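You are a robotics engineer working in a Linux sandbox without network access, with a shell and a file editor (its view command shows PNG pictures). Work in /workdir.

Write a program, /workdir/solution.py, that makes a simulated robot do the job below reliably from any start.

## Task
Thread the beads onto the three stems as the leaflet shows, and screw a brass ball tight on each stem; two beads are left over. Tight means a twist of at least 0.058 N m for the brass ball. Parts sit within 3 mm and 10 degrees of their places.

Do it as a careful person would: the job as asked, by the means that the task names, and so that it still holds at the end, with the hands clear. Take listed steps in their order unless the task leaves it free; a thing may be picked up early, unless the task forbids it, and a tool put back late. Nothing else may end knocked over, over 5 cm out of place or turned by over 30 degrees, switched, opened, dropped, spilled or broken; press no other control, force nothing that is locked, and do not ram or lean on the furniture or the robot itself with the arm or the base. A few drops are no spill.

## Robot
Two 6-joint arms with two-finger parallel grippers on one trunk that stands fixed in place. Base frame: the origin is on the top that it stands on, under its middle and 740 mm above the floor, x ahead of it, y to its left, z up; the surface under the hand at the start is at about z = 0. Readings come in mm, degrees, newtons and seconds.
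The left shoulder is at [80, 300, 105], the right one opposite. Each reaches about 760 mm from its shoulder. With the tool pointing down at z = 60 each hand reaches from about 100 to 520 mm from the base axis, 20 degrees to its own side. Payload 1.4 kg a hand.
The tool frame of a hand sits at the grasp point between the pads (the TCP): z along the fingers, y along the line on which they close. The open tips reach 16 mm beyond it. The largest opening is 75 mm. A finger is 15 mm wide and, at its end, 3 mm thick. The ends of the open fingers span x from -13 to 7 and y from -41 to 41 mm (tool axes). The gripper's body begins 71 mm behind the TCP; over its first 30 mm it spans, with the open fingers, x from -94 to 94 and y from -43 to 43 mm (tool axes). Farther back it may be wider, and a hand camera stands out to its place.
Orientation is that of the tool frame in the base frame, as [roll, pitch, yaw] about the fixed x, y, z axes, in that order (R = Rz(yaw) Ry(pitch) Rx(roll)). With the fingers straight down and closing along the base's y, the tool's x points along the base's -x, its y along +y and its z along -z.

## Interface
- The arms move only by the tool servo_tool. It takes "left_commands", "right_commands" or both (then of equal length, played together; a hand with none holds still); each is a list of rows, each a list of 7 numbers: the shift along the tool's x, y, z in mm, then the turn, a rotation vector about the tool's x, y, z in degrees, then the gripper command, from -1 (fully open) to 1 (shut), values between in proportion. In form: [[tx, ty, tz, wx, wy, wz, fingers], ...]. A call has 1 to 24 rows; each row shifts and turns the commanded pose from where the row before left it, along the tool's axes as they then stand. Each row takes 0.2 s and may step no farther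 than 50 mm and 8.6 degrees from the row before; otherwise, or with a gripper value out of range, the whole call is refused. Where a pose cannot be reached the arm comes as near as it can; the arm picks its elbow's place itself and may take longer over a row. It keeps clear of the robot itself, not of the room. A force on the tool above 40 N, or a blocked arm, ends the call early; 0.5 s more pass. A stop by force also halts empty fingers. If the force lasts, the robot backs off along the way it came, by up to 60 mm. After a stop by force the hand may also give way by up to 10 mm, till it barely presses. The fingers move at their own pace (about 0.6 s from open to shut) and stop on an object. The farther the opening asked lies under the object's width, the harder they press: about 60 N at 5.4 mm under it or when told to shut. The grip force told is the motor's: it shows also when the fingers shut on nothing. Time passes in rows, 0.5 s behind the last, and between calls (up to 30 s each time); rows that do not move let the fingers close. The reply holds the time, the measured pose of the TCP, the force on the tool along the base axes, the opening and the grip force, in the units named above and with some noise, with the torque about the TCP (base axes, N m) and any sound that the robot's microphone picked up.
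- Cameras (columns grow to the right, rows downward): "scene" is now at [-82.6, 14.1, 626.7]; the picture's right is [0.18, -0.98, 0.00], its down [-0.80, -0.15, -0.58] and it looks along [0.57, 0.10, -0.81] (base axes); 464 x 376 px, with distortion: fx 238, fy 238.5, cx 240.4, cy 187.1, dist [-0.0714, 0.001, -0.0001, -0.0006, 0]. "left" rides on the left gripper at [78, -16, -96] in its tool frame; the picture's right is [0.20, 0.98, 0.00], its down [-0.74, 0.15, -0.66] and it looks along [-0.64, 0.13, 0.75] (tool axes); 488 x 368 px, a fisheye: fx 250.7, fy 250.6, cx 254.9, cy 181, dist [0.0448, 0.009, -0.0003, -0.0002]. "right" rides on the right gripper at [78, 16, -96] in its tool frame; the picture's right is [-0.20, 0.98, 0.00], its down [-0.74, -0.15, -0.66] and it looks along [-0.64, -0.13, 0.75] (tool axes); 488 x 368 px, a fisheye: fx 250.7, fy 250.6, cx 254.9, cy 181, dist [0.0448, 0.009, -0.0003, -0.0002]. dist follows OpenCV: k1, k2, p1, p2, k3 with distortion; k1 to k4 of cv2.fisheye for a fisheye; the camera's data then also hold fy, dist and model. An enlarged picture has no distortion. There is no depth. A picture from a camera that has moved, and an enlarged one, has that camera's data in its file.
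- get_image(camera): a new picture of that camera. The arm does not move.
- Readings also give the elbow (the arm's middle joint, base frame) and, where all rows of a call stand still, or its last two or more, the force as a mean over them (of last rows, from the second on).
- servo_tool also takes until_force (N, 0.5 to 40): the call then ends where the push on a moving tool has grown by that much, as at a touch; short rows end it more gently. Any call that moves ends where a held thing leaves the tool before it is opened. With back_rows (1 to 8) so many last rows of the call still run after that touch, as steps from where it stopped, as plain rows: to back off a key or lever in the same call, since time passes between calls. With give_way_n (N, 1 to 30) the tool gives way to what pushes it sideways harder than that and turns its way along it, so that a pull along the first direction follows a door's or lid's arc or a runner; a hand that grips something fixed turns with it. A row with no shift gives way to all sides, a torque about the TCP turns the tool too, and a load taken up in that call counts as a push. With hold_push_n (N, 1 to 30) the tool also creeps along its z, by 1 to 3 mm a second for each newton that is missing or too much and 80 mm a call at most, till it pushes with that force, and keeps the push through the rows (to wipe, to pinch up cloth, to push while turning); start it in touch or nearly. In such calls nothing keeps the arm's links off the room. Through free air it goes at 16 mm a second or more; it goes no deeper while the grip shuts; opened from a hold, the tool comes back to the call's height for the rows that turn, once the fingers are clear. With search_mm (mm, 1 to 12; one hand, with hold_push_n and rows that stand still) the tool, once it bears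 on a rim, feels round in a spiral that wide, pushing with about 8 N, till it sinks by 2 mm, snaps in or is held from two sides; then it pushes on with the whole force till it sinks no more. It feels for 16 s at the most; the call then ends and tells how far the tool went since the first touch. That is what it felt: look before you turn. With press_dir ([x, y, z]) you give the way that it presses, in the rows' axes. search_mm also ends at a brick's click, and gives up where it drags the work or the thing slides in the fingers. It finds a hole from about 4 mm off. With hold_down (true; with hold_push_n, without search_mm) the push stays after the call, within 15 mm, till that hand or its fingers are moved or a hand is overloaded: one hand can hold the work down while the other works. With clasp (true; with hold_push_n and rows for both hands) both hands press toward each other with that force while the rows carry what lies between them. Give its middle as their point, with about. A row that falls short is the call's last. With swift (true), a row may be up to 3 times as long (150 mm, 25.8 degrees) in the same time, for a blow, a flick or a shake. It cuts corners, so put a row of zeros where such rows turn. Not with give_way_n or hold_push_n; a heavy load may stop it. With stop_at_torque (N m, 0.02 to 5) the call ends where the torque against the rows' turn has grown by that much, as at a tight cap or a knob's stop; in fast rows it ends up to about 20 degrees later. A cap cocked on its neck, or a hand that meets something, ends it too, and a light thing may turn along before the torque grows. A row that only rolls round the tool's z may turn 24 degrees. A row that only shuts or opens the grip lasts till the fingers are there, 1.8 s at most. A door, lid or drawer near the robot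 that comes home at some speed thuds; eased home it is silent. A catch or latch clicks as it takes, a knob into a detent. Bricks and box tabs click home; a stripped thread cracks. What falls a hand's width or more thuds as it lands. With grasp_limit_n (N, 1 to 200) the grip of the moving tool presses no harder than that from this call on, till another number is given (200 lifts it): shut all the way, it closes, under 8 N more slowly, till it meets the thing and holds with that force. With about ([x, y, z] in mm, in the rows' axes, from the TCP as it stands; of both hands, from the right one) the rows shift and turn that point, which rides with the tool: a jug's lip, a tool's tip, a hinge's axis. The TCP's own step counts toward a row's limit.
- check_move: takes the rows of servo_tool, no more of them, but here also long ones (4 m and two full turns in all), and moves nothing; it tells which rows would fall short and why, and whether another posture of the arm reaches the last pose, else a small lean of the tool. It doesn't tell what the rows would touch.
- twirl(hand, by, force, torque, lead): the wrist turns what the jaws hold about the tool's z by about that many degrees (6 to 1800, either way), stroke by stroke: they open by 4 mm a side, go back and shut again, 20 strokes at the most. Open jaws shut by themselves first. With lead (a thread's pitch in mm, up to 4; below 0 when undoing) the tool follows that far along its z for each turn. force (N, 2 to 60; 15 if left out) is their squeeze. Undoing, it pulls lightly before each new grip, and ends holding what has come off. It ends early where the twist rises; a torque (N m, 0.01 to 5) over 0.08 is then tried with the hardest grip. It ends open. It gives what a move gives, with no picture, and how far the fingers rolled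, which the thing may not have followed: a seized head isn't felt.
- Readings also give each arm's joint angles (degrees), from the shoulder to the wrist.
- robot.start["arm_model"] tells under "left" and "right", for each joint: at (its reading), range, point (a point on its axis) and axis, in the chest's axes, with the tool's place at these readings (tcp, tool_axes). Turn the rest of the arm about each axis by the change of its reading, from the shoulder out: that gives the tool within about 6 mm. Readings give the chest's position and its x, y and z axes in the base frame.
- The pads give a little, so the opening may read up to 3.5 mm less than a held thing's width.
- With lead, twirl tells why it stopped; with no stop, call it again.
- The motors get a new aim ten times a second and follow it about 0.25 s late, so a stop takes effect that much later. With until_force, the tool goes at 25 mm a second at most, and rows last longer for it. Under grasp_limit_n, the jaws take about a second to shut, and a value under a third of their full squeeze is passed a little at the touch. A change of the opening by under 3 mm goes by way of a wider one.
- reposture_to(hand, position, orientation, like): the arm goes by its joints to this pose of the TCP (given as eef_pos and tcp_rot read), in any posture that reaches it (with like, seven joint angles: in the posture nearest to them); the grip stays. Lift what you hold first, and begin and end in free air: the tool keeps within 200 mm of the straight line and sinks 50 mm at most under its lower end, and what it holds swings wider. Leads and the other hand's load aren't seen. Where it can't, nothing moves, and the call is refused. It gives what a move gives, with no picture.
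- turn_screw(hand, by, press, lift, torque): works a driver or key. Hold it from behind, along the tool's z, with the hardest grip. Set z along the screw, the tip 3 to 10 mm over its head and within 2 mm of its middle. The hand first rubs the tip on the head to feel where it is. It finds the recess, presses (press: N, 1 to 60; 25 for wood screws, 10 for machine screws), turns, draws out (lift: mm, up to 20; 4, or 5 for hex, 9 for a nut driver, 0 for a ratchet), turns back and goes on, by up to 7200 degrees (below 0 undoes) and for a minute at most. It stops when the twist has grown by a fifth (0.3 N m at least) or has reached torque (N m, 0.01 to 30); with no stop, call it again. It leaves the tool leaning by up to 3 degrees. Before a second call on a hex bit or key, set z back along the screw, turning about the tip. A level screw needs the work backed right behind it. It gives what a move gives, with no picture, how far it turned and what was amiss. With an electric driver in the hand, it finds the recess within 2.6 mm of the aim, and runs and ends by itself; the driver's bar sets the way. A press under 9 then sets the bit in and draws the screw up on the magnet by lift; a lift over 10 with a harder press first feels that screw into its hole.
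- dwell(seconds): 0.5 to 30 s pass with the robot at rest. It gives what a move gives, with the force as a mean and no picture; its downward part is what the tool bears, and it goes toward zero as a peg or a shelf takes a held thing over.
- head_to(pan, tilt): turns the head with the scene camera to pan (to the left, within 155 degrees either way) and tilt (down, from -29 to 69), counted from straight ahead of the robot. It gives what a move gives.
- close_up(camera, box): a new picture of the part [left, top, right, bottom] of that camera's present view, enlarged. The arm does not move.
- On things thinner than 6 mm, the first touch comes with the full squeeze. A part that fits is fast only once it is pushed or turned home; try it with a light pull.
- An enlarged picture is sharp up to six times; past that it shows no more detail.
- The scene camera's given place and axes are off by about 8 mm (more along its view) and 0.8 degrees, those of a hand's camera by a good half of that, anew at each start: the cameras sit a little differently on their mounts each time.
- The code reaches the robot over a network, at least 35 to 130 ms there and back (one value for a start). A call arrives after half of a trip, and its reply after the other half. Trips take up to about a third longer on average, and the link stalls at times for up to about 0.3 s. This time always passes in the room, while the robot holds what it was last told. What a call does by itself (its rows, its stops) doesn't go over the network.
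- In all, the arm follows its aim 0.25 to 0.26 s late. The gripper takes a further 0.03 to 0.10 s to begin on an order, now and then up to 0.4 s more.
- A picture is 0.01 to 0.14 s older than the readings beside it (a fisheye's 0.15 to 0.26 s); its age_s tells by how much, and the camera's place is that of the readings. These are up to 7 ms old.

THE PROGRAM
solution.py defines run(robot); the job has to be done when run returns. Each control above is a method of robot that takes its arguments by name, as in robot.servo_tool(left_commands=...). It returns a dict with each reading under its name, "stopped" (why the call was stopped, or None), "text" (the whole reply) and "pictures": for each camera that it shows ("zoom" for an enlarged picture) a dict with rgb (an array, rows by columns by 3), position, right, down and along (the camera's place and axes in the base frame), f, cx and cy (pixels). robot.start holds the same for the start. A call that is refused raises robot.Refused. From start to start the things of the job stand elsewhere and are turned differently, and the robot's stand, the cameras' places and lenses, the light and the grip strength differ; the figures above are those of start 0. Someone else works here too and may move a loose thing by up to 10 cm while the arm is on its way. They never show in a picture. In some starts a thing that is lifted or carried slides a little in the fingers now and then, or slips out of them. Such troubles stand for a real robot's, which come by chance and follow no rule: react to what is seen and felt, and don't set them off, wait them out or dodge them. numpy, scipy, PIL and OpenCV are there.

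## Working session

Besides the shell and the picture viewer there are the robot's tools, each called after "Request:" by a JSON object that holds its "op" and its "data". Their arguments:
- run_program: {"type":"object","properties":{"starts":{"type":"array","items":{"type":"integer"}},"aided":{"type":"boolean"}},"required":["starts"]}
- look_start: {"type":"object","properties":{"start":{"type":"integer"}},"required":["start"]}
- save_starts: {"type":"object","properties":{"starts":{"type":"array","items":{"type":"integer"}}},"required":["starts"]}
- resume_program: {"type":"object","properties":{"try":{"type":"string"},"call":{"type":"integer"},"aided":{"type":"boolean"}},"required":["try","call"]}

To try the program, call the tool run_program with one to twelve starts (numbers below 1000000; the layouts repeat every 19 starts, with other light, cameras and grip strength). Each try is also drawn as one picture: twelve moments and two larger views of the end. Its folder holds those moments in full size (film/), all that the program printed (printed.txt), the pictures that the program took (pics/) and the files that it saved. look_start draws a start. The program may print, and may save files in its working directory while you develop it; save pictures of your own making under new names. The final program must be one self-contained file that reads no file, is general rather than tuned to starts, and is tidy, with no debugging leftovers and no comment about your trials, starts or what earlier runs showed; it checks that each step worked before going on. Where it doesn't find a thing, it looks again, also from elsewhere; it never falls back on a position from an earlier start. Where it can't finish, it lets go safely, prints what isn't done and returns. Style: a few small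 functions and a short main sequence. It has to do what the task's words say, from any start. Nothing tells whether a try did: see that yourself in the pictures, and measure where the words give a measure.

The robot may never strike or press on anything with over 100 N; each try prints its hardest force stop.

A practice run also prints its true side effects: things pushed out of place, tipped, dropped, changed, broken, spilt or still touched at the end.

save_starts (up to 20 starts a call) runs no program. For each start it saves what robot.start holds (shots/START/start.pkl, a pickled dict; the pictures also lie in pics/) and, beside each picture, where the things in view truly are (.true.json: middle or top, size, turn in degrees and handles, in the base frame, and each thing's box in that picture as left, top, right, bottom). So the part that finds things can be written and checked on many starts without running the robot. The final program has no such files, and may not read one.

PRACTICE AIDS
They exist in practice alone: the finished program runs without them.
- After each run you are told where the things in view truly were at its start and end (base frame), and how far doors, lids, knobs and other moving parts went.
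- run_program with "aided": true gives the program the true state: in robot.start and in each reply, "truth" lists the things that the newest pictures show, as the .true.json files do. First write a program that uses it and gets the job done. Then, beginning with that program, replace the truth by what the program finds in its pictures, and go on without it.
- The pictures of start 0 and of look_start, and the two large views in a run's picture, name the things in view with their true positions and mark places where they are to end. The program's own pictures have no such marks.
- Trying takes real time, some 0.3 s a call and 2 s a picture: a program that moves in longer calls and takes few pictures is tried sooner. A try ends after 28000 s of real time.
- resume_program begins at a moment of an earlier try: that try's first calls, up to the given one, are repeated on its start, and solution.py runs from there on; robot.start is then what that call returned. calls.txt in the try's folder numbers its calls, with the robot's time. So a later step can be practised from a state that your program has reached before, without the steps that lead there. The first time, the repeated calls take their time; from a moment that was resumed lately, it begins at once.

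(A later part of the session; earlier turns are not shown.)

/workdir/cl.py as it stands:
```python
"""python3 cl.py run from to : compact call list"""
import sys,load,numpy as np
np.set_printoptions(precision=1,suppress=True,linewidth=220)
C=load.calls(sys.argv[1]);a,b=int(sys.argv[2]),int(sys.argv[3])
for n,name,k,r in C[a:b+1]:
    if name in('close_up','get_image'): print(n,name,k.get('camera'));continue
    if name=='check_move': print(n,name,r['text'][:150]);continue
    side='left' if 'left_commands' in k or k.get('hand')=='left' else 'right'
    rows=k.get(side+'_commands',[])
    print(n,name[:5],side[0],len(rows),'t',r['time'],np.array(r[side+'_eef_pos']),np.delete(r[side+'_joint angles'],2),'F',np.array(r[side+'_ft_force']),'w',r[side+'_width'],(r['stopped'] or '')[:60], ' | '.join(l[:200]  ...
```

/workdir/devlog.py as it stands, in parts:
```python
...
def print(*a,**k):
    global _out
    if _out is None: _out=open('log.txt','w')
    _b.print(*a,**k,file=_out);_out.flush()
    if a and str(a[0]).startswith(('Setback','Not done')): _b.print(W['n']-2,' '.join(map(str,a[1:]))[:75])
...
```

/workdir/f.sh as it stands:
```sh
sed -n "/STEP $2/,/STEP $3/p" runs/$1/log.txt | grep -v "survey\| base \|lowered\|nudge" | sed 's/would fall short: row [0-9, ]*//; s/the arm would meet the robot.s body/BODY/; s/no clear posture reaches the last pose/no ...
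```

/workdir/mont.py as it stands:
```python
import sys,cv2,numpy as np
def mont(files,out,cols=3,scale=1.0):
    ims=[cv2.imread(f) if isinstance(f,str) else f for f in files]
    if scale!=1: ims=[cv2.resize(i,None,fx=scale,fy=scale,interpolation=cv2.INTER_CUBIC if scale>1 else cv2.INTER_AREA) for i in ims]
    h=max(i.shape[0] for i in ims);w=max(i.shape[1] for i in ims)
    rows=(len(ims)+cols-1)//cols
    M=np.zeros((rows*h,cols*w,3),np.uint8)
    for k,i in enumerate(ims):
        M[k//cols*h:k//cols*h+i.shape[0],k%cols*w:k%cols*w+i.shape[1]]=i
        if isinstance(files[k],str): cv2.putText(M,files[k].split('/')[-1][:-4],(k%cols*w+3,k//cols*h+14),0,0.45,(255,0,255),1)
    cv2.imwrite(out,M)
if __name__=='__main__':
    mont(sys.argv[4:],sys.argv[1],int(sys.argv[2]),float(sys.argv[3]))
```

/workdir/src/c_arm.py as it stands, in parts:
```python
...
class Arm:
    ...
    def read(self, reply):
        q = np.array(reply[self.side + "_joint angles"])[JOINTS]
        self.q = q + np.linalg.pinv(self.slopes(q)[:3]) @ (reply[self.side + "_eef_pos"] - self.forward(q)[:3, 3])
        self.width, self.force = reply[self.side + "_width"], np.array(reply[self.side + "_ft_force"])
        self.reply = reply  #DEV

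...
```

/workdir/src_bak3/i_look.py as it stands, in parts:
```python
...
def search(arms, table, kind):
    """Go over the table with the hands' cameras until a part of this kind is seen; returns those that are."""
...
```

```bash
cd /workdir && sh f.sh 028_start101 5_0 6_0 | grep -v "check_move\|\.\.\. +" | head -50;  sh f.sh 028_start103 13_0 14_0 | grep -v "check_move\|\.\.\. +" | head -24; sh f.sh 028_start106 13_0 14_0 | grep -v "check_move\|\.\.\. +" | head -24
```

```text
STEP 5_0 put_on_stem (('blue', 'barrel'), 1) t 331.0 call 211 18:17:01
  plan [297.49 -64.44  24.45] 0 left 8.5 [ 0. 25.] [-1.5  0.   9. ] 29.9 [0. 0. 0.]
   fit 51 look 2 [ 3.28 -0.17  1.31] 1 [('blue barrel', 68), ('blue cube', 27)]
   TRUE look ('blue', 'barrel') depth -2.6 across [-2.03  0.31 -2.4 ] tilt 0 1
  plan [297.49 -64.44  24.45] 0 left 4.1 [ 5. 25.] [-1.5  0.   9. ] 29.9 [ 3.28 -0.17  1.31]
   shut barrel 14.7 8.9
   TRUE hand ('blue', 'barrel') depth 1.7 across [-1.15  0.74 -1.77] tilt 0 0
   fit 52 in hand 71 [1.51 0.28 7.96] moved [ 2.69 -0.42 -1.73] 0.3
  hover [-20.  25.]
   TRUE hand ('blue', 'barrel') depth 2.9 across [ 0.17 -0.33  0.44] tilt 0 1
   fit 55 in hand 58 [3.5  0.3  5.71] moved [ 1.99  0.02 -2.24] 1.0
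   tilt 1.1 gap 9.5
   TRUE hand ('blue', 'barrel') depth 0.4 across [1.22 0.66 2.  ] tilt 73 72
   fit 56 in hand 46 [0.28 0.26 5.9 ] moved [-3.22 -0.04  0.19] 69.5
   threaded [-0.6  -1.13 -4.57] 72.3
Setback: the blue barrel lies askew in the fingers
STEP 5_1 put_on_stem (('blue', 'barrel'), 1) t 380.9 call 242 18:18:29
  set down [145.  75.   0.] 95 [-70.   0.]
   fit 59 on stem -30 [-2.34 -3.64  2.35]
   fit 60 on stem -11 [1.67 4.45 7.  ]
  plan [145.    75.     7.95] 90 left 19.8 [-71.  30.] [ 1.5  0.  11.6] 29.9 [0. 0. 0.]
   fit 61 look 1 [-1.98  0.39  0.05] 87 [('blue barrel', 66), ('blue cube', 21)]
   TRUE look ('blue', 'barrel') depth -1.0 across [ 2.25  1.57 -0.6 ] tilt 87 87
  plan [145.    75.     7.95] 90 left 13.7 [-71.  35.] [ 3.   0.  11.6] 29.9 [-1.98  0.39  0.05]
   shut barrel 15.0 13.4
Setback: the arm fell short of its aim
STEP 5_2 put_on_stem (('blue', 'barrel'), 1) t 458.1 call 293 18:20:06
  set down [145.  75.   0.] 165 [150. -40.]
   fit 64 on stem -25 [4.41 3.83 3.75]
   fit 65 on stem -10 [1.65 4.51 6.9 ]
  plan [145.    75.    12.45] 0 left 6.9 [-20.  25.] [-1.5  0.   9. ] 29.9 [0. 0. 0.]
   fit 66 look 2 [-3.27  2.54 -1.09] 0 [('blue barrel', 67), ('blue cube', 15)]
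   TRUE look ('blue', 'barrel') depth -2.1 across [0.79 2.79 0.24] tilt 180 0
  plan [145.    75.    12.45] 0 left 2.4 [-20.  25.] [-1.5  0.   9. ] 29.9 [-3.27  2.54 -1.09]
   shut barrel 15.0 10.7
   TRUE hand ('blue', 'barrel') depth 1.5 across [ 0.31  1.95 -0.2 ] tilt 180 1
   fit 67 in hand 61 [-0.12  0.27  6.14] moved [ 2.42  1.37 -3.24] 0.1
  hover [-20.  25.]
   TRUE hand ('blue', 'barrel') depth 0.2 across [-0.14 -0.44 -0.1 ] tilt 179 1
   fit 70 in hand 59 [-0.27  0.3   6.37] moved [-0.14  0.03  0.23] 0.7
   tilt 0.9 gap 7.7
   TRUE hand ('blue', 'barrel') depth -1.2 across [ 0.09 -0.97  0.42] tilt 175 6
   fit 71 in hand 59 [-0.25  0.29  6.33] moved [ 0.02 -0.01 -0.04] 0.1
   threaded [  0.18   0.75 -18.43] 5.5
   SOUND heard: thud
   fit 72 on stem 70 [ 0.36  2.35 -0.46]
STEP 6_0 put_on_stem (('white', 'cube'), 1) t 555.2 call 356 18:22:20
STEP 13_0 put_on_stem (('white', 'disc'), 2) t 667.7 call 429 18:25:47
  plan [ 415.26 -128.51   17.45] 0 right 10.7 [60. 25.] [ 4.5  0.  12.9] 38.6 [0. 0. 0.]
   fit 106 look 1 [-0.9  -2.86 -0.3 ] 0 [('white disc', 87)]
   TRUE look ('white', 'disc') depth 1.4 across [0.24 2.09 1.81] tilt 0 0
  plan [ 415.26 -128.51   17.45] 0 right 6.2 [60. 25.] [ 4.5  0.  12.9] 38.6 [-0.9  -2.86 -0.3 ]
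   shut disc 23.8 13.1
   TRUE hand ('white', 'disc') depth 2.0 across [-1.05  1.46  0.88] tilt 1 1
   fit 107 in hand 64 [ 3.26  0.08 12.76] moved [-2.06  0.97  0.57] 0.5
  hover [10. 25.]
   TRUE hand ('white', 'disc') depth 1.2 across [0.17 0.27 0.3 ] tilt 0 1
   fit 110 in hand 59 [ 3.88  0.17 11.97] moved [ 0.62  0.1  -0.79] 0.6
   tilt 0.6 gap 9.4
   TRUE hand ('white', 'disc') depth 0.6 across [ 0.67 -0.12  1.06] tilt 13 11
   fit 111 in hand 56 [ 3.52  0.12 12.17] moved [-0.35 -0.06  0.2 ] 9.0
   threaded [-0.27 -0.09 -3.56] 11.5
  hover [30. 34.]
   TRUE hand ('white', 'disc') depth 0.1 across [0.16 0.29 0.67] tilt 3 3
   fit 114 in hand 77 [ 3.14  0.12 12.57] moved [-0.38 -0.    0.41] 3.4
   tilt 3.4 gap 9.2
   TRUE hand ('white', 'disc') depth 0.6 across [ 1.14 -1.24  1.4 ] tilt 44 136
   fit 115 in hand 46 [ 3.3   0.14 11.5 ] moved [ 0.16  0.03 -1.07] 142.3
   threaded [-2.12  0.54 -5.59] 136.1
Setback: the white disc lies askew in the fingers
STEP 13_1 put_on_stem (('white', 'disc'), 2) t 723.1 call 466 18:27:33
STEP 13_0 put_on_stem (('white', 'disc'), 2) t 789.4 call 489 18:27:20
  plan [ 431.95 -259.93   17.45] 0 right 10.4 [-10.  25.] [ 4.5  0.  12.9] 38.6 [0. 0. 0.]
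   fit 111 look 1 [-1.83 -0.11 -0.07] 0 [('white disc', 86)]
   TRUE look ('white', 'disc') depth 0.6 across [1.05 0.24 1.03] tilt 0 0
  plan [ 431.95 -259.93   17.45] 0 right 5.9 [-10.  25.] [ 4.5 -0.  12.9] 38.6 [-1.83 -0.11 -0.07]
   shut disc 23.4 12.4
   TRUE hand ('white', 'disc') depth 0.6 across [0.55 0.58 0.62] tilt 1 0
   fit 112 in hand 65 [ 2.36  0.1  13.28] moved [-1.06 -0.15  0.63] 0.6
  hover [10. 25.]
   TRUE hand ('white', 'disc') depth 0.7 across [0.06 0.35 0.12] tilt 0 0
   fit 115 in hand 65 [ 2.7   0.19 12.82] moved [ 0.34  0.09 -0.46] 0.3
   tilt 0.3 gap 9.3
   TRUE hand ('white', 'disc') depth 0.9 across [0.26 0.63 0.43] tilt 51 129
   fit 116 in hand 37 [ 1.89  0.05 11.42] moved [-0.82 -0.14 -1.4 ] 132.7
   threaded [-1.5  -0.69 -3.9 ] 129.2
Setback: the white disc lies askew in the fingers
STEP 13_1 put_on_stem (('white', 'disc'), 2) t 833.2 call 517 18:28:44
  set down [145. -75.   0.] 138 [18. 30.]
   fit 119 on stem -8 [-1.62 -1.53 -8.68]
   fit 120 on stem -2 [ 0.35 -2.75 -9.49]
  plan [145.   -75.     5.45] 0 right 9.8 [60. 15.] [ 3.   0.  12.9] 38.6 [0. 0. 0.]
   fit 121 look 1 [-4.95 -5.4   3.42] 1 [('white disc', 92)]
   TRUE look ('white', 'disc') depth 2.1 across [-0.36 -1.69 -1.2 ] tilt 0 1
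  plan [145.   -75.     5.45] 0 right 5.2 [63. 15.] [ 3.   0.  12.9] 38.6 [-4.95 -5.4   3.42]
```

```bash
cd /workdir && python3 mont.py v/a.png 4 1 runs/028_start103/fits/10[89]* runs/028_start103/fits/11[0-5]* runs/028_start106/fits/11[3-6]* runs/028_start101/fits/05[3-6]*; sed -n "/STEP 13_0/,/STEP 13_1/p" runs/028_start106/log.txt | grep -A22 hover | cut -c1-150;  sed -n "/STEP 13_0/,/STEP 13_1/p" runs/028_start103/log.txt | grep -A16 hover | cut -c1-150; sed -n "/STEP 5_0/,/STEP 5_1/p" runs/028_start101/log.txt | grep -A16 hover | cut -c1-150
```

```text
  hover [10. 25.]
   fit 113 base [ 1. nan nan nan] [-0.37  0.45 -0.23]
   fit 114 base [ 1. nan nan nan] [-0.   -0.4   0.48]
   TRUE hand ('white', 'disc') depth 0.7 across [0.06 0.35 0.12] tilt 0 0
   fit 115 in hand 65 [ 2.7   0.19 12.82] moved [ 0.34  0.09 -0.46] 0.3
   tilt 0.3 gap 9.3
   nudge [1.37 0.9  0.  ]
   nudge [1.38 0.8  0.2 ]
   nudge [-1.55 -1.04 -0.41]
   nudge [-0.36 -0.39 -0.  ]
   lowered 4.900851197351173 0.7027598686116643
   lowered 4.496609564586976 1.196146905150671
   TRUE hand ('white', 'disc') depth 0.9 across [0.26 0.63 0.43] tilt 51 129
   fit 116 in hand 37 [ 1.89  0.05 11.42] moved [-0.82 -0.14 -1.4 ] 132.7
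   threaded [-1.5  -0.69 -3.9 ] 129.2
Setback: the white disc lies askew in the fingers
STEP 13_1 put_on_stem (('white', 'disc'), 2) t 833.2 call 517 18:28:44
  hover [10. 25.]
   fit 108 base [ 1. nan nan nan] [-0.29 -0.49 -0.15]
   fit 109 base [ 1. nan nan nan] [0.34 0.29 0.14]
   TRUE hand ('white', 'disc') depth 1.2 across [0.17 0.27 0.3 ] tilt 0 1
   fit 110 in hand 59 [ 3.88  0.17 11.97] moved [ 0.62  0.1  -0.79] 0.6
   tilt 0.6 gap 9.4
   nudge [-0.37 -1.33  0.  ]
   nudge [ 0.47 -1.01  0.47]
   nudge [1.08 0.83 1.07]
   nudge [-0.38 -0.13  1.09]
   lowered 8.380858191504075 1.4124734367687317
   lowered 8.380858191504075 1.4124734367687317
   TRUE hand ('white', 'disc') depth 0.6 across [ 0.67 -0.12  1.06] tilt 13 11
   fit 111 in hand 56 [ 3.52  0.12 12.17] moved [-0.35 -0.06  0.2 ] 9.0
   threaded [-0.27 -0.09 -3.56] 11.5
  hover [30. 34.]
   fit 112 base [0.96  nan  nan 0.76] [-0.41 -0.16 -0.43]
   fit 113 base [0.94  nan  nan 0.76] [-0.64  1.85  0.15]
   TRUE hand ('white', 'disc') depth 0.1 across [0.16 0.29 0.67] tilt 3 3
   fit 114 in hand 77 [ 3.14  0.12 12.57] moved [-0.38 -0.    0.41] 3.4
   tilt 3.4 gap 9.2
   nudge [ 1.66 -1.41  0.  ]
   nudge [0.39 0.03 0.38]
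   lowered 4.499748362222064 0.7407972569720539
   lowered 4.102306209633497 1.1433886579252137
   TRUE hand ('white', 'disc') depth 0.6 across [ 1.14 -1.24  1.4 ] tilt 44 136
   fit 115 in hand 46 [ 3.3   0.14 11.5 ] moved [ 0.16  0.03 -1.07] 142.3
   threaded [-2.12  0.54 -5.59] 136.1
Setback: the white disc lies askew in the fingers
STEP 13_1 put_on_stem (('white', 'disc'), 2) t 723.1 call 466 18:27:33
  hover [-20.  25.]
   fit 53 base [0.98  nan 0.89 0.82] [-0.61 -1.56 -0.74]
   fit 54 base [0.98  nan 0.89 0.82] [-0.16  0.35 -0.36]
   TRUE hand ('blue', 'barrel') depth 2.9 across [ 0.17 -0.33  0.44] tilt 0 1
   fit 55 in hand 58 [3.5  0.3  5.71] moved [ 1.99  0.02 -2.24] 1.0
   tilt 1.1 gap 9.5
   nudge [1.63 0.18 0.  ]
   nudge [ 1.23 -0.32  0.3 ]
   nudge [-0.3   1.49  0.21]
   nudge [-0.91 -0.08  0.7 ]
   nudge [-0.32 -0.14  0.9 ]
   lowered 5.317288399347348 0.4138706229307929
   lowered 2.0305798831120967 0.7537216066417265
   TRUE hand ('blue', 'barrel') depth 0.4 across [1.22 0.66 2.  ] tilt 73 72
   fit 56 in hand 46 [0.28 0.26 5.9 ] moved [-3.22 -0.04  0.19] 69.5
   threaded [-0.6  -1.13 -4.57] 72.3
Setback: the blue barrel lies askew in the fingers
```

View /workdir/v/a.png

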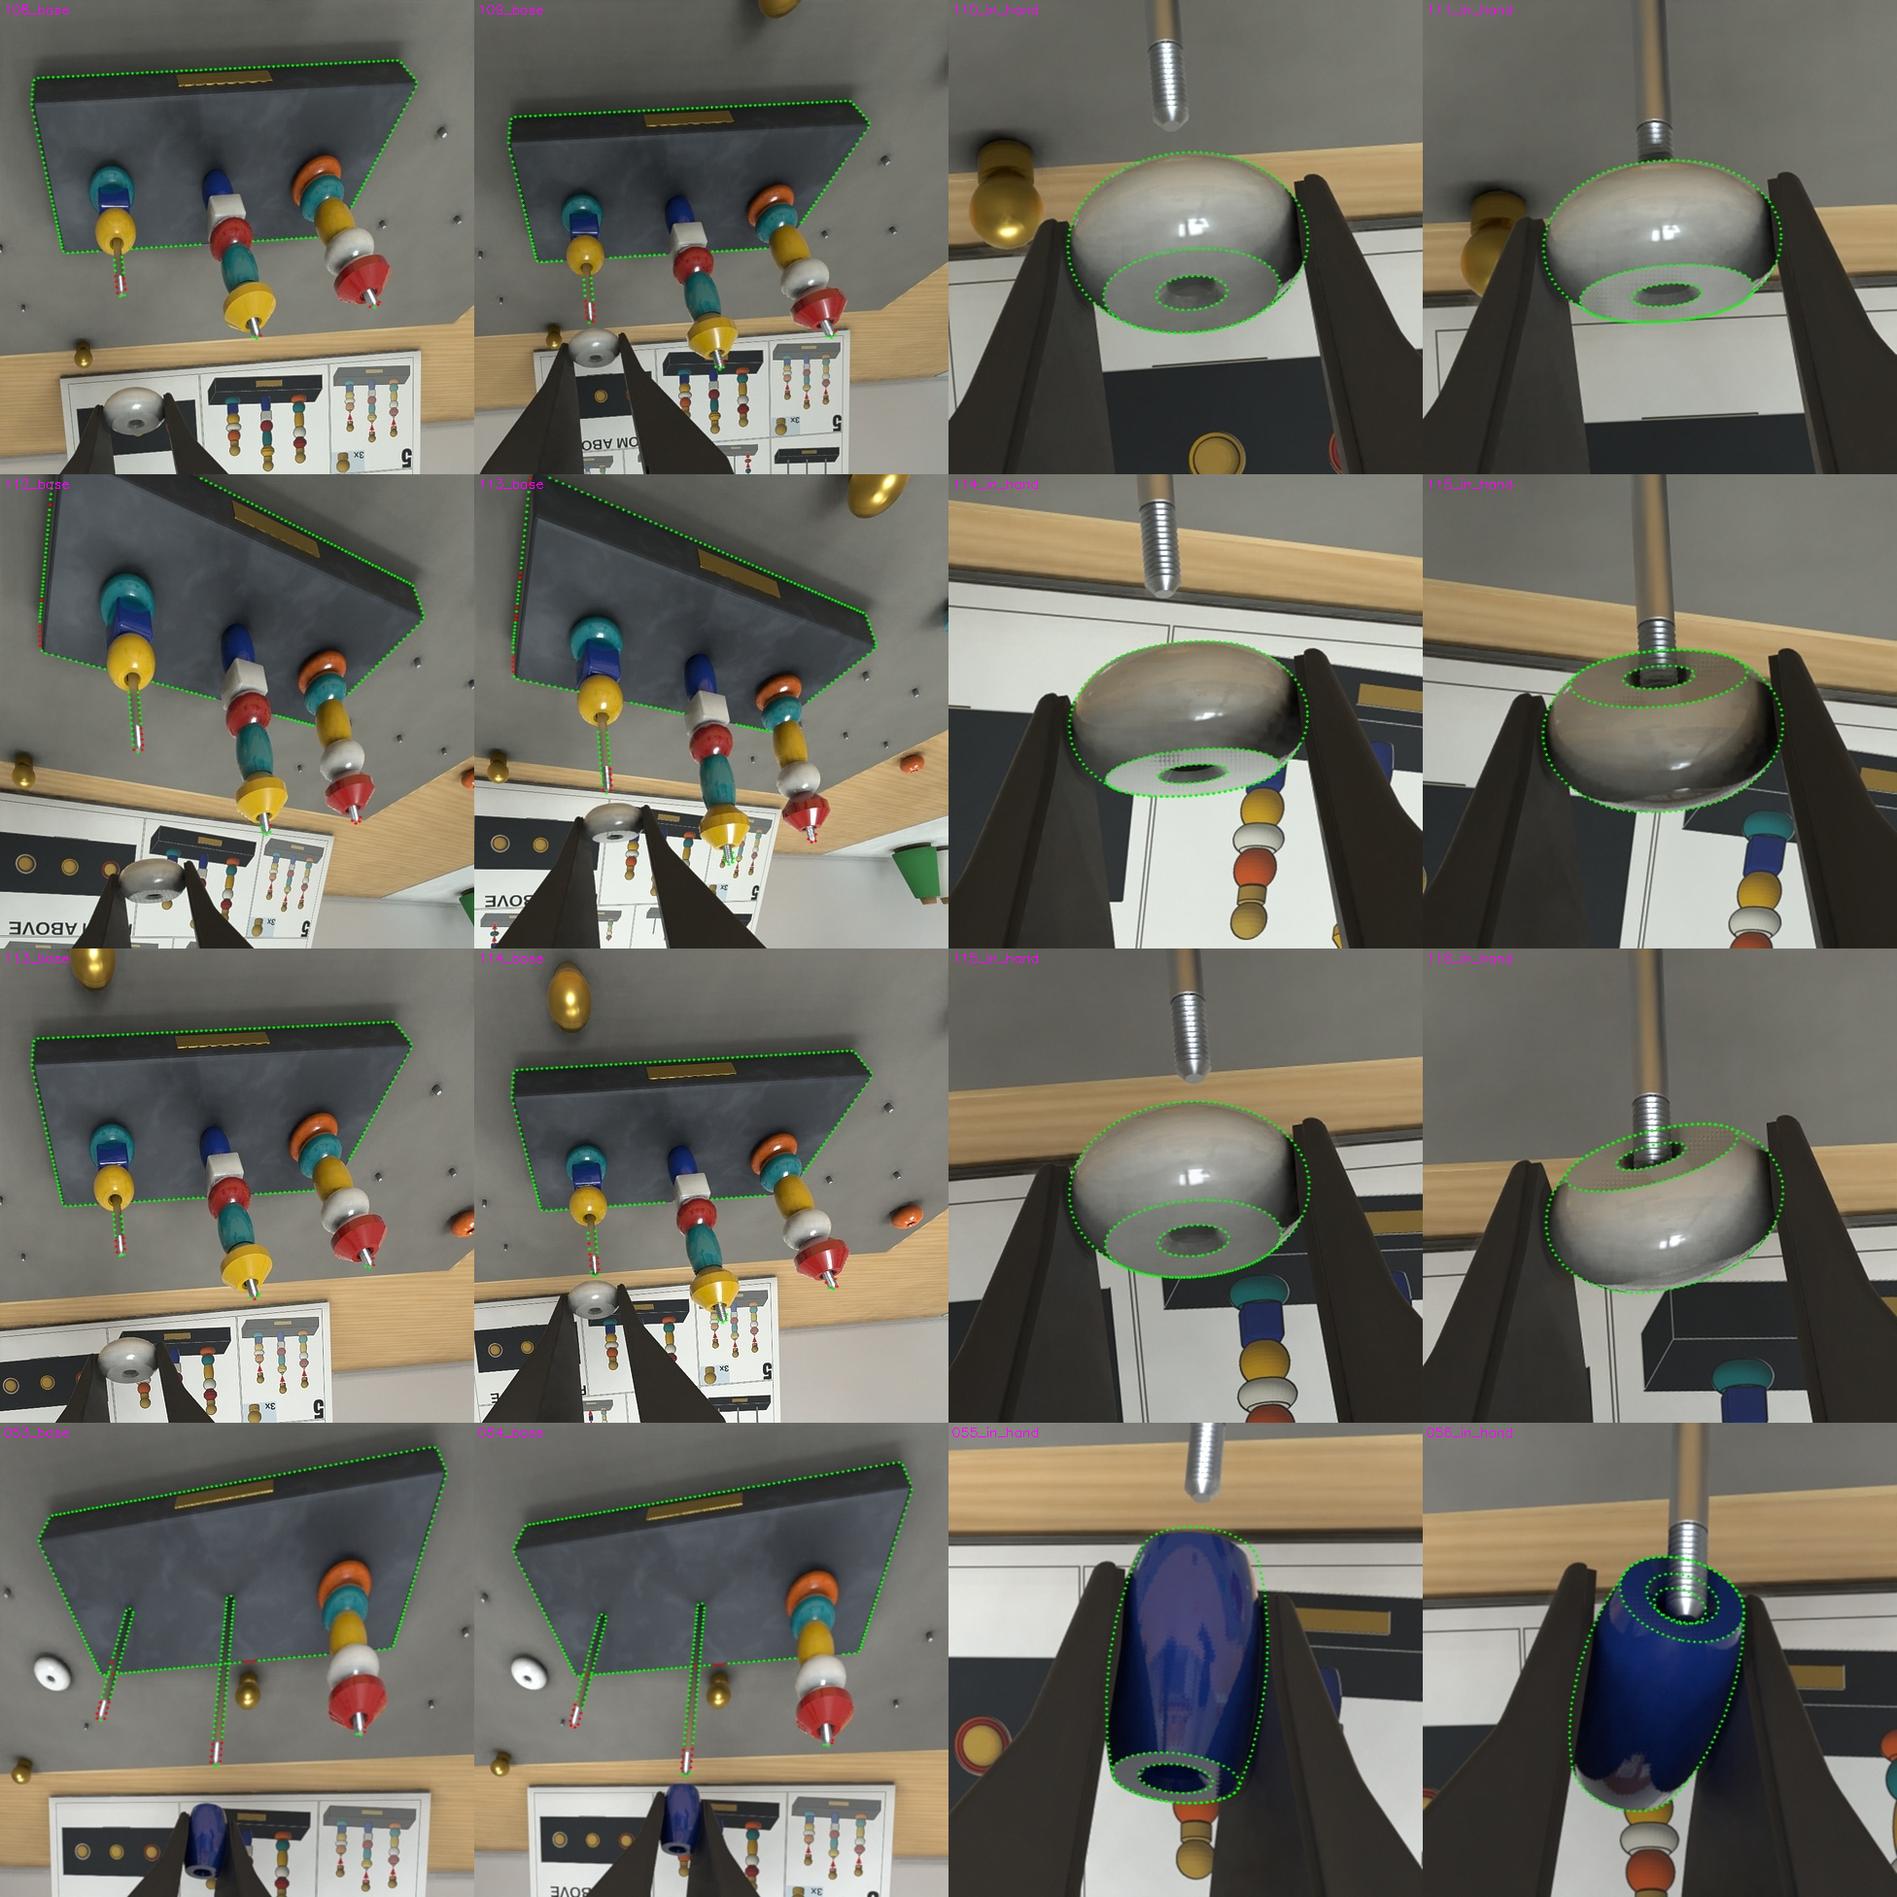

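```bash
cd /workdir && cat > t_hover.py <<'E'
import re,glob,numpy as np,collections,sys
np.set_printoptions(precision=2,suppress=True,linewidth=200)
D=collections.defaultdict(list);A=[]
for f in sorted(sum([glob.glob(f'runs/{p}_*/log.txt') for p in sys.argv[1].split(',')],[])):
    L=open(f).read().splitlines()
    for i,l in enumerate(L):
        if l.startswith('   tilt ') and 'TRUE hand' in L[i-2]:
            m=re.search(r"\('(\w+)', '([\w-]+)'\) depth (\S+) across \[(.*)\]",L[i-2]);d=float(m[3]);ac=np.fromstring(m[4],sep=' ')
            th=next((x for x in L[i:i+16] if 'threaded' in x or 'hover' in x),'')
            if 'threaded' not in th: continue
            v=np.fromstring(re.search(r'\[(.*)\]',th)[1],sep=' ');tilt=float(th.split()[-1]);tilt=min(tilt,180-tilt)
            D[m[2],m[1]].append(d);A.append((f[5:19],m[1],m[2],d,np.linalg.norm(ac),v[2],tilt))
for k in sorted(D): print(k,len(D[k]),np.round([np.median(D[k]),np.std(D[k])],2))
a=np.array([x[3:] for x in A]);print(len(a),np.median(a[:,0]),a[:,0].std())
for lo,hi in ((-9,-2),(-2,-1),(-1,-.3),(-.3,.3),(.3,1),(1,2),(2,9)):
    s=(a[:,0]>=lo)&(a[:,0]<hi);print(lo,hi,s.sum(),'tilt pct',np.percentile(a[s,3],[50,90,100]) if s.any() else '')
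for x in A:
    if x[-1]>9: print(x)
R=collections.defaultdict(list)
for x in A: R[x[0]].append(x[3])
print({k[9:]:round(np.median(v),1) for k,v in R.items()})
E
python3 t_hover.py 027,028
```

```text
('ball', 'brass') 22 [-0.2   0.91]
('barrel', 'blue') 24 [0.2  0.77]
('barrel', 'teal') 19 [-0.2   0.43]
('barrel', 'yellow') 23 [-0.2   0.33]
('cube', 'blue') 22 [-0.05  0.61]
('cube', 'white') 27 [0.3 0.4]
('disc', 'orange') 25 [0.   0.84]
('disc', 'teal') 19 [-0.1   0.67]
('disc', 'white') 24 [1.2  0.48]
('double-cone', 'red') 23 [0.3  0.39]
('double-cone', 'yellow') 19 [0.1  0.47]
('round', 'orange') 18 [-0.05  0.4 ]
('round', 'red') 20 [0.   1.04]
('round', 'teal') 24 [0.15 0.84]
('round', 'white') 25 [0.7  0.32]
('round', 'yellow') 18 [-0.95  0.63]
352 0.1 0.755446338481704
-9 -2 3 tilt pct [3.2  3.36 3.4 ]
-2 -1 20 tilt pct [3.5 4.2 4.5]
-1 -0.3 59 tilt pct [3.6 4.7 7.9]
-0.3 0.3 125 tilt pct [ 3.8  4.8 43.9]
0.3 1 108 tilt pct [ 3.95  5.3  50.8 ]
1 2 35 tilt pct [ 3.9   5.34 12.6 ]
2 9 2 tilt pct [37.95 65.43 72.3 ]
('027_start85/lo', 'white', 'disc', 0.7, np.float64(0.4012480529547776), np.float64(-6.85), 25.599999999999994)
('027_start88/lo', 'orange', 'disc', 0.5, np.float64(0.4716990566028302), np.float64(-3.55), 16.5)
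('027_start90/lo', 'white', 'round', 0.7, np.float64(0.21), np.float64(-10.85), 12.7)
('027_start91/lo', 'white', 'disc', 1.3, np.float64(0.4033608806019741), np.float64(-11.1), 12.6)
('028_start101/l', 'blue', 'barrel', 2.9, np.float64(0.5756735185849702), np.float64(-4.57), 72.3)
('028_start103/l', 'white', 'disc', 1.2, np.float64(0.43794976880916375), np.float64(-3.56), 11.5)
('028_start103/l', 'white', 'disc', 0.1, np.float64(0.7473954776421918), np.float64(-5.59), 43.900000000000006)
('028_start106/l', 'white', 'disc', 0.7, np.float64(0.3748332962798262), np.float64(-3.9), 50.80000000000001)
('028_start96/lo', 'blue', 'barrel', 1.9, np.float64(0.1489966442575134), np.float64(-13.32), 10.4)
{'78/lo': np.float64(0.2), '80/lo': np.float64(-0.0), '81/lo': np.float64(0.4), '82/lo': np.float64(-0.0), '83/lo': np.float64(0.1), '85/lo': np.float64(0.0), '88/lo': np.float64(0.3), '89/lo': np.float64(0.2), '90/lo': np.float64(0.0), '91/lo': np.float64(0.0), '94/lo': np.float64(0.2), '100/l': np.float64(0.5), '101/l': np.float64(-0.1), '103/l': np.float64(0.2), '105/l': np.float64(0.5), '106/l': np.float64(0.4), '109/l': np.float64(0.2), '111/l': np.float64(0.2), '112/l': np.float64(-0.2), '95/lo': np.float64(0.0), '96/lo': np.float64(0.4), '97/lo': np.float64(-0.0), '98/lo': np.float64(0.3)}
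```

```bash
cd /workdir && python3 cl.py runs/028_start101 280 293 | cut -c1-300; python3 cl.py runs/028_start109 436 449 | cut -c1-300; python3 cl.py runs/028_start98 86 94 | cut -c1-300;  python3 cl.py runs/028_start98 270 276 | cut -c1-300
```

```text
280 servo l 10 t 442.5 [153.4  66.8  29.1] [ 67.3 -21.8 148.1  20.1  87.4  -4.9] F [2.4 0.9 3.9] w 29.9  left hand out of reach, approached as far as the arm can: row 4 (row 4: the arm would meet the robot's body; short by 6.0 mm and 0.0 degrees)
281 servo l 4 t 443.9 [154.4  61.7  28.2] [ 67.4 -21.8 149.1  17.4  87.2  -4.9] F [1.3 0.6 3.2] w 29.9  
282 servo l 4 t 444.7 [154.4  62.1  27.3] [ 67.4 -21.8 149.3  17.2  87.3  -4.9] F [2.  0.1 3.3] w 29.9  left hand out of reach, approached as far as the arm can: row 1 (row 1: the arm would meet the robot's body; short by 4.0 mm and 1.0 degrees)
283 servo l 4 t 446.1 [154.4  62.   27.2] [ 67.5 -21.8 149.4  17.1  87.3  -4.9] F [ 1.5 -0.4  3.7] w 29.9  
284 servo l 4 t 447.4 [154.3  62.1  27. ] [ 67.5 -21.8 149.4  17.1  87.3  -4.9] F [ 0.9 -0.3  2.6] w 29.9  
285 servo l 4 t 448.9 [154.2  62.3  26.8] [ 67.5 -21.8 149.4  17.1  87.3  -4.9] F [1.8 0.8 2.8] w 29.9  
286 servo l 4 t 449.7 [154.   62.2  26.8] [ 67.5 -21.8 149.4  17.1  87.3  -4.9] F [ 2.2 -0.1  2.9] w 29.9  left hand out of reach, approached as far as the arm can: row 1 (row 1: the arm would meet the robot's body; short by 7.0 mm and 0.0 degrees)
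287 servo l 4 t 450.4 [153.9  62.3  26.8] [ 67.5 -21.8 149.4  17.1  87.3  -4.9] F [0.3 0.5 3.6] w 29.9  left hand out of reach, approached as far as the arm can: row 1 (row 1: the arm would meet the robot's body; short by 7.0 mm and 0.0 degrees)
288 servo l 4 t 451.2 [153.9  62.3  26.7] [ 67.5 -21.8 149.5  17.1  87.3  -4.9] F [ 0.5 -0.6  2.7] w 29.9  left hand out of reach, approached as far as the arm can: row 1 (row 1: the arm would meet the robot's body; short by 7.0 mm and 0.0 degrees)
289 servo l 4 t 452.0 [153.8  62.4  26.6] [ 67.5 -21.8 149.5  17.1  87.3  -4.9] F [ 2.1 -0.1  3.5] w 29.9  left hand out of reach, approached as far as the arm can: row 1 (row 1: the arm would meet the robot's body; short by 6.0 mm and 0.0 degrees)
290 servo l 4 t 452.8 [153.8  62.4  26.5] [ 67.5 -21.8 149.5  17.1  87.3  -4.8] F [0.  0.3 3.6] w 29.9  left hand out of reach, approached as far as the arm can: row 1 (row 1: the arm would meet the robot's body; short by 6.0 mm and 0.0 degrees)
291 servo l 1 t 454.6 [153.7  62.6  26.3] [ 67.5 -21.8 149.5  17.1  87.3  -4.9] F [0.3 0.7 3.7] w 15.0  
292 servo l 11 t 457.3 [155.1  55.5 109.5] [ 66.  -26.  132.7  37.2  84.1  -6. ] F [-1.7 -1.  -5.3] w 15.0  
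293 repos l 0 t 458.1 [155.   55.4 109.3] [ 66.1 -26.  132.8  37.1  84.2  -5.9] F [ 0.  -0.5  0.1] w 15.0  
436 servo r 6 t 782.9 [121.5 -80.4 192.5] [ 72.4 -10.   97.4  79.5  88.    2.6] F [ 0.  -5.4 -6. ] w 30.2  
437 servo r 10 t 785.5 [122.1 -85.2  69. ] [ 72.2 -11.3 126.8  52.2  88.6   3.3] F [0.2 5.5 1.7] w 30.2  
438 close_up right
439 check_move every row is in reach
440 servo r 9 t 795.5 [120.6 -93.1  75. ] [ 73.  -34.8 143.5  38.1  89.4   0.9] F [-1.7  2.4  4.1] w 30.2  
441 servo r 10 t 798.2 [121.7 -88.7  31.6] [ 72.8 -29.9 151.1  26.6  89.    0.9] F [-2.1  0.8  3.7] w 30.2  
442 servo r 4 t 799.1 [121.7 -88.8  31.5] [ 72.8 -29.9 151.1  26.6  89.    0.9] F [-3.   1.   4.9] w 30.2  right hand out of reach, approached as far as the arm can: row 1 (row 1: the arm would meet the robot's body; short by 6.0 mm and 0.0 degrees)
443 servo r 4 t 799.9 [121.7 -88.9  31.4] [ 72.8 -29.9 151.1  26.6  89.    0.9] F [-2.1  0.4  2.3] w 30.2  right hand out of reach, approached as far as the arm can: row 1 (row 1: the arm would meet the robot's body; short by 6.0 mm and 0.0 degrees)
444 servo r 4 t 800.8 [121.8 -89.   31.3] [ 72.7 -29.8 151.1  26.5  89.    0.9] F [-2.   0.4  3.3] w 30.2  right hand out of reach, approached as far as the arm can: row 1 (row 1: the arm would meet the robot's body; short by 6.0 mm and 0.0 degrees)
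445 servo r 4 t 801.6 [121.8 -89.1  31.2] [ 72.7 -29.8 151.1  26.5  89.    0.9] F [-2.   1.2  3. ] w 30.2  right hand out of reach, approached as far as the arm can: row 1 (row 1: the arm would meet the robot's body; short by 6.0 mm and 0.0 degrees)
446 servo r 4 t 802.5 [121.8 -89.1  31.1] [ 72.7 -29.8 151.1  26.5  89.    0.9] F [-2.1  0.8  4.1] w 30.2  right hand out of reach, approached as far as the arm can: row 1 (row 1: the arm would meet the robot's body; short by 5.0 mm and 0.0 degrees)
447 servo r 1 t 804.3 [121.7 -89.2  31. ] [ 72.7 -29.8 151.2  26.5  89.    0.9] F [-1.2 -1.1  2.8] w 14.7  
448 servo r 11 t 807.2 [121.3 -90.7 105.5] [ 72.7 -31.7 134.3  46.8  88.9   0.8] F [ 0.4  0.2 -4.8] w 14.7  
449 repos r 0 t 808.0 [121.3 -90.8 105.3] [ 72.7 -31.7 134.3  46.8  88.9   0.8] F [-0.3 -0.5 -0.1] w 14.7  
86 check_move every row is in reach
87 servo l 1 t 107.8 [198.9 157.5  74.6] [ 52.9 -27.7 137.3  52.5 110.3  53. ] F [-0.2 -3.8  2.2] w 39.1  
88 repos l 0 t 108.6 [198.9 157.3  74.7] [ 53.  -27.7 137.3  52.5 110.3  53.1] F [ 1.  -0.9  0.4] w 39.1  
89 servo l 1 t 109.4 [210.3 141.7  73.8] [ 53.  -22.2 134.3  50.5 110.3  53. ] F [-0.8  3.2 -2.3] w 39.1  
90 servo l 24 t 111.7 [194.8 168.4  62.2] [ 62.8 -20.2 137.1  51.5 114.3  12.7] F [ 1.4 -0.4  2.2] w 39.1  left hand out of reach, approached as far as the arm can: row 9 (row 9: the arm would meet the robot's body; short by 1.0 mm and 3.0 degrees)
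91 servo l 2 t 112.5 [195.2 168.8  62.3] [ 62.8 -20.2 137.1  51.5 114.4  12.1] F [1.6 0.2 3.8] w 39.1  left hand out of reach, approached as far as the arm can: row 1 (row 1: the arm would meet the robot's body; short by 5.0 mm and 7.0 degrees)
92 servo l 24 t 115.9 [175.5 142.2  47.7] [ 65.2 -40.6 152.5  49.9 116.4 116.4] F [ 1.  -3.2  2.1] w 39.1  left hand out of reach, approached as far as the arm can: row 14 (row 14: joint 6 at its end (1 is at the shoulder); short by 2.0 mm and 8.0 degrees)
93 servo l 13 t 119.0 [174.9 170.8  43.8] [ 57.1 -35.9 148.4  49.5 112.2  63.5] F [-2.4  2.1 -4.6] w 39.1  
94 repos l 0 t 119.8 [174.6 170.7  43.8] [ 57.3 -35.9 148.4  49.6 112.3  63.7] F [-0.7  0.   0.8] w 39.1  
270 check_move every row is in reach
271 servo r 1 t 524.9 [ 196.4 -533.3  221. ] [-60.8  -5.7  87.7  77.7  89.2   3.8] F [ 3.  -3.1  4.3] w 38.9  
272 repos r 0 t 525.7 [ 196.5 -533.2  220.9] [-60.7  -5.7  87.6  77.7  89.2   3.7] F [ 0.7 -0.7  0.5] w 38.9  
273 servo r 24 t 531.1 [442.9 -87.  216.3] [ 40.   29.1  51.4  82.1 105.3 -66.6] F [-8.8 -7.2 -8.8] w 38.9  
274 servo r 11 t 533.9 [215.3 186.7 201.1] [ 84.1  45.7  31.7  86.3 112.7 -98.1] F [ -0.3 -10.1  -4.8] w 38.9  right hand out of reach, approached as far as the arm can: row 11 (row 11: the arm would meet the other arm; short by 18.0 mm and 3.0 degrees)
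275 servo r 10 t 536.4 [211.4 149.1  80.8] [ 84.2  38.6  70.3  65.7 113.1 -98.3] F [1.3 8.3 1.4] w 38.9  
276 repos r 0 t 537.2 [211.9 149.2  79.9] [ 84.1  38.7  70.3  65.6 113.1 -98.2] F [-0.2  0.   0.9] w 38.9  
```

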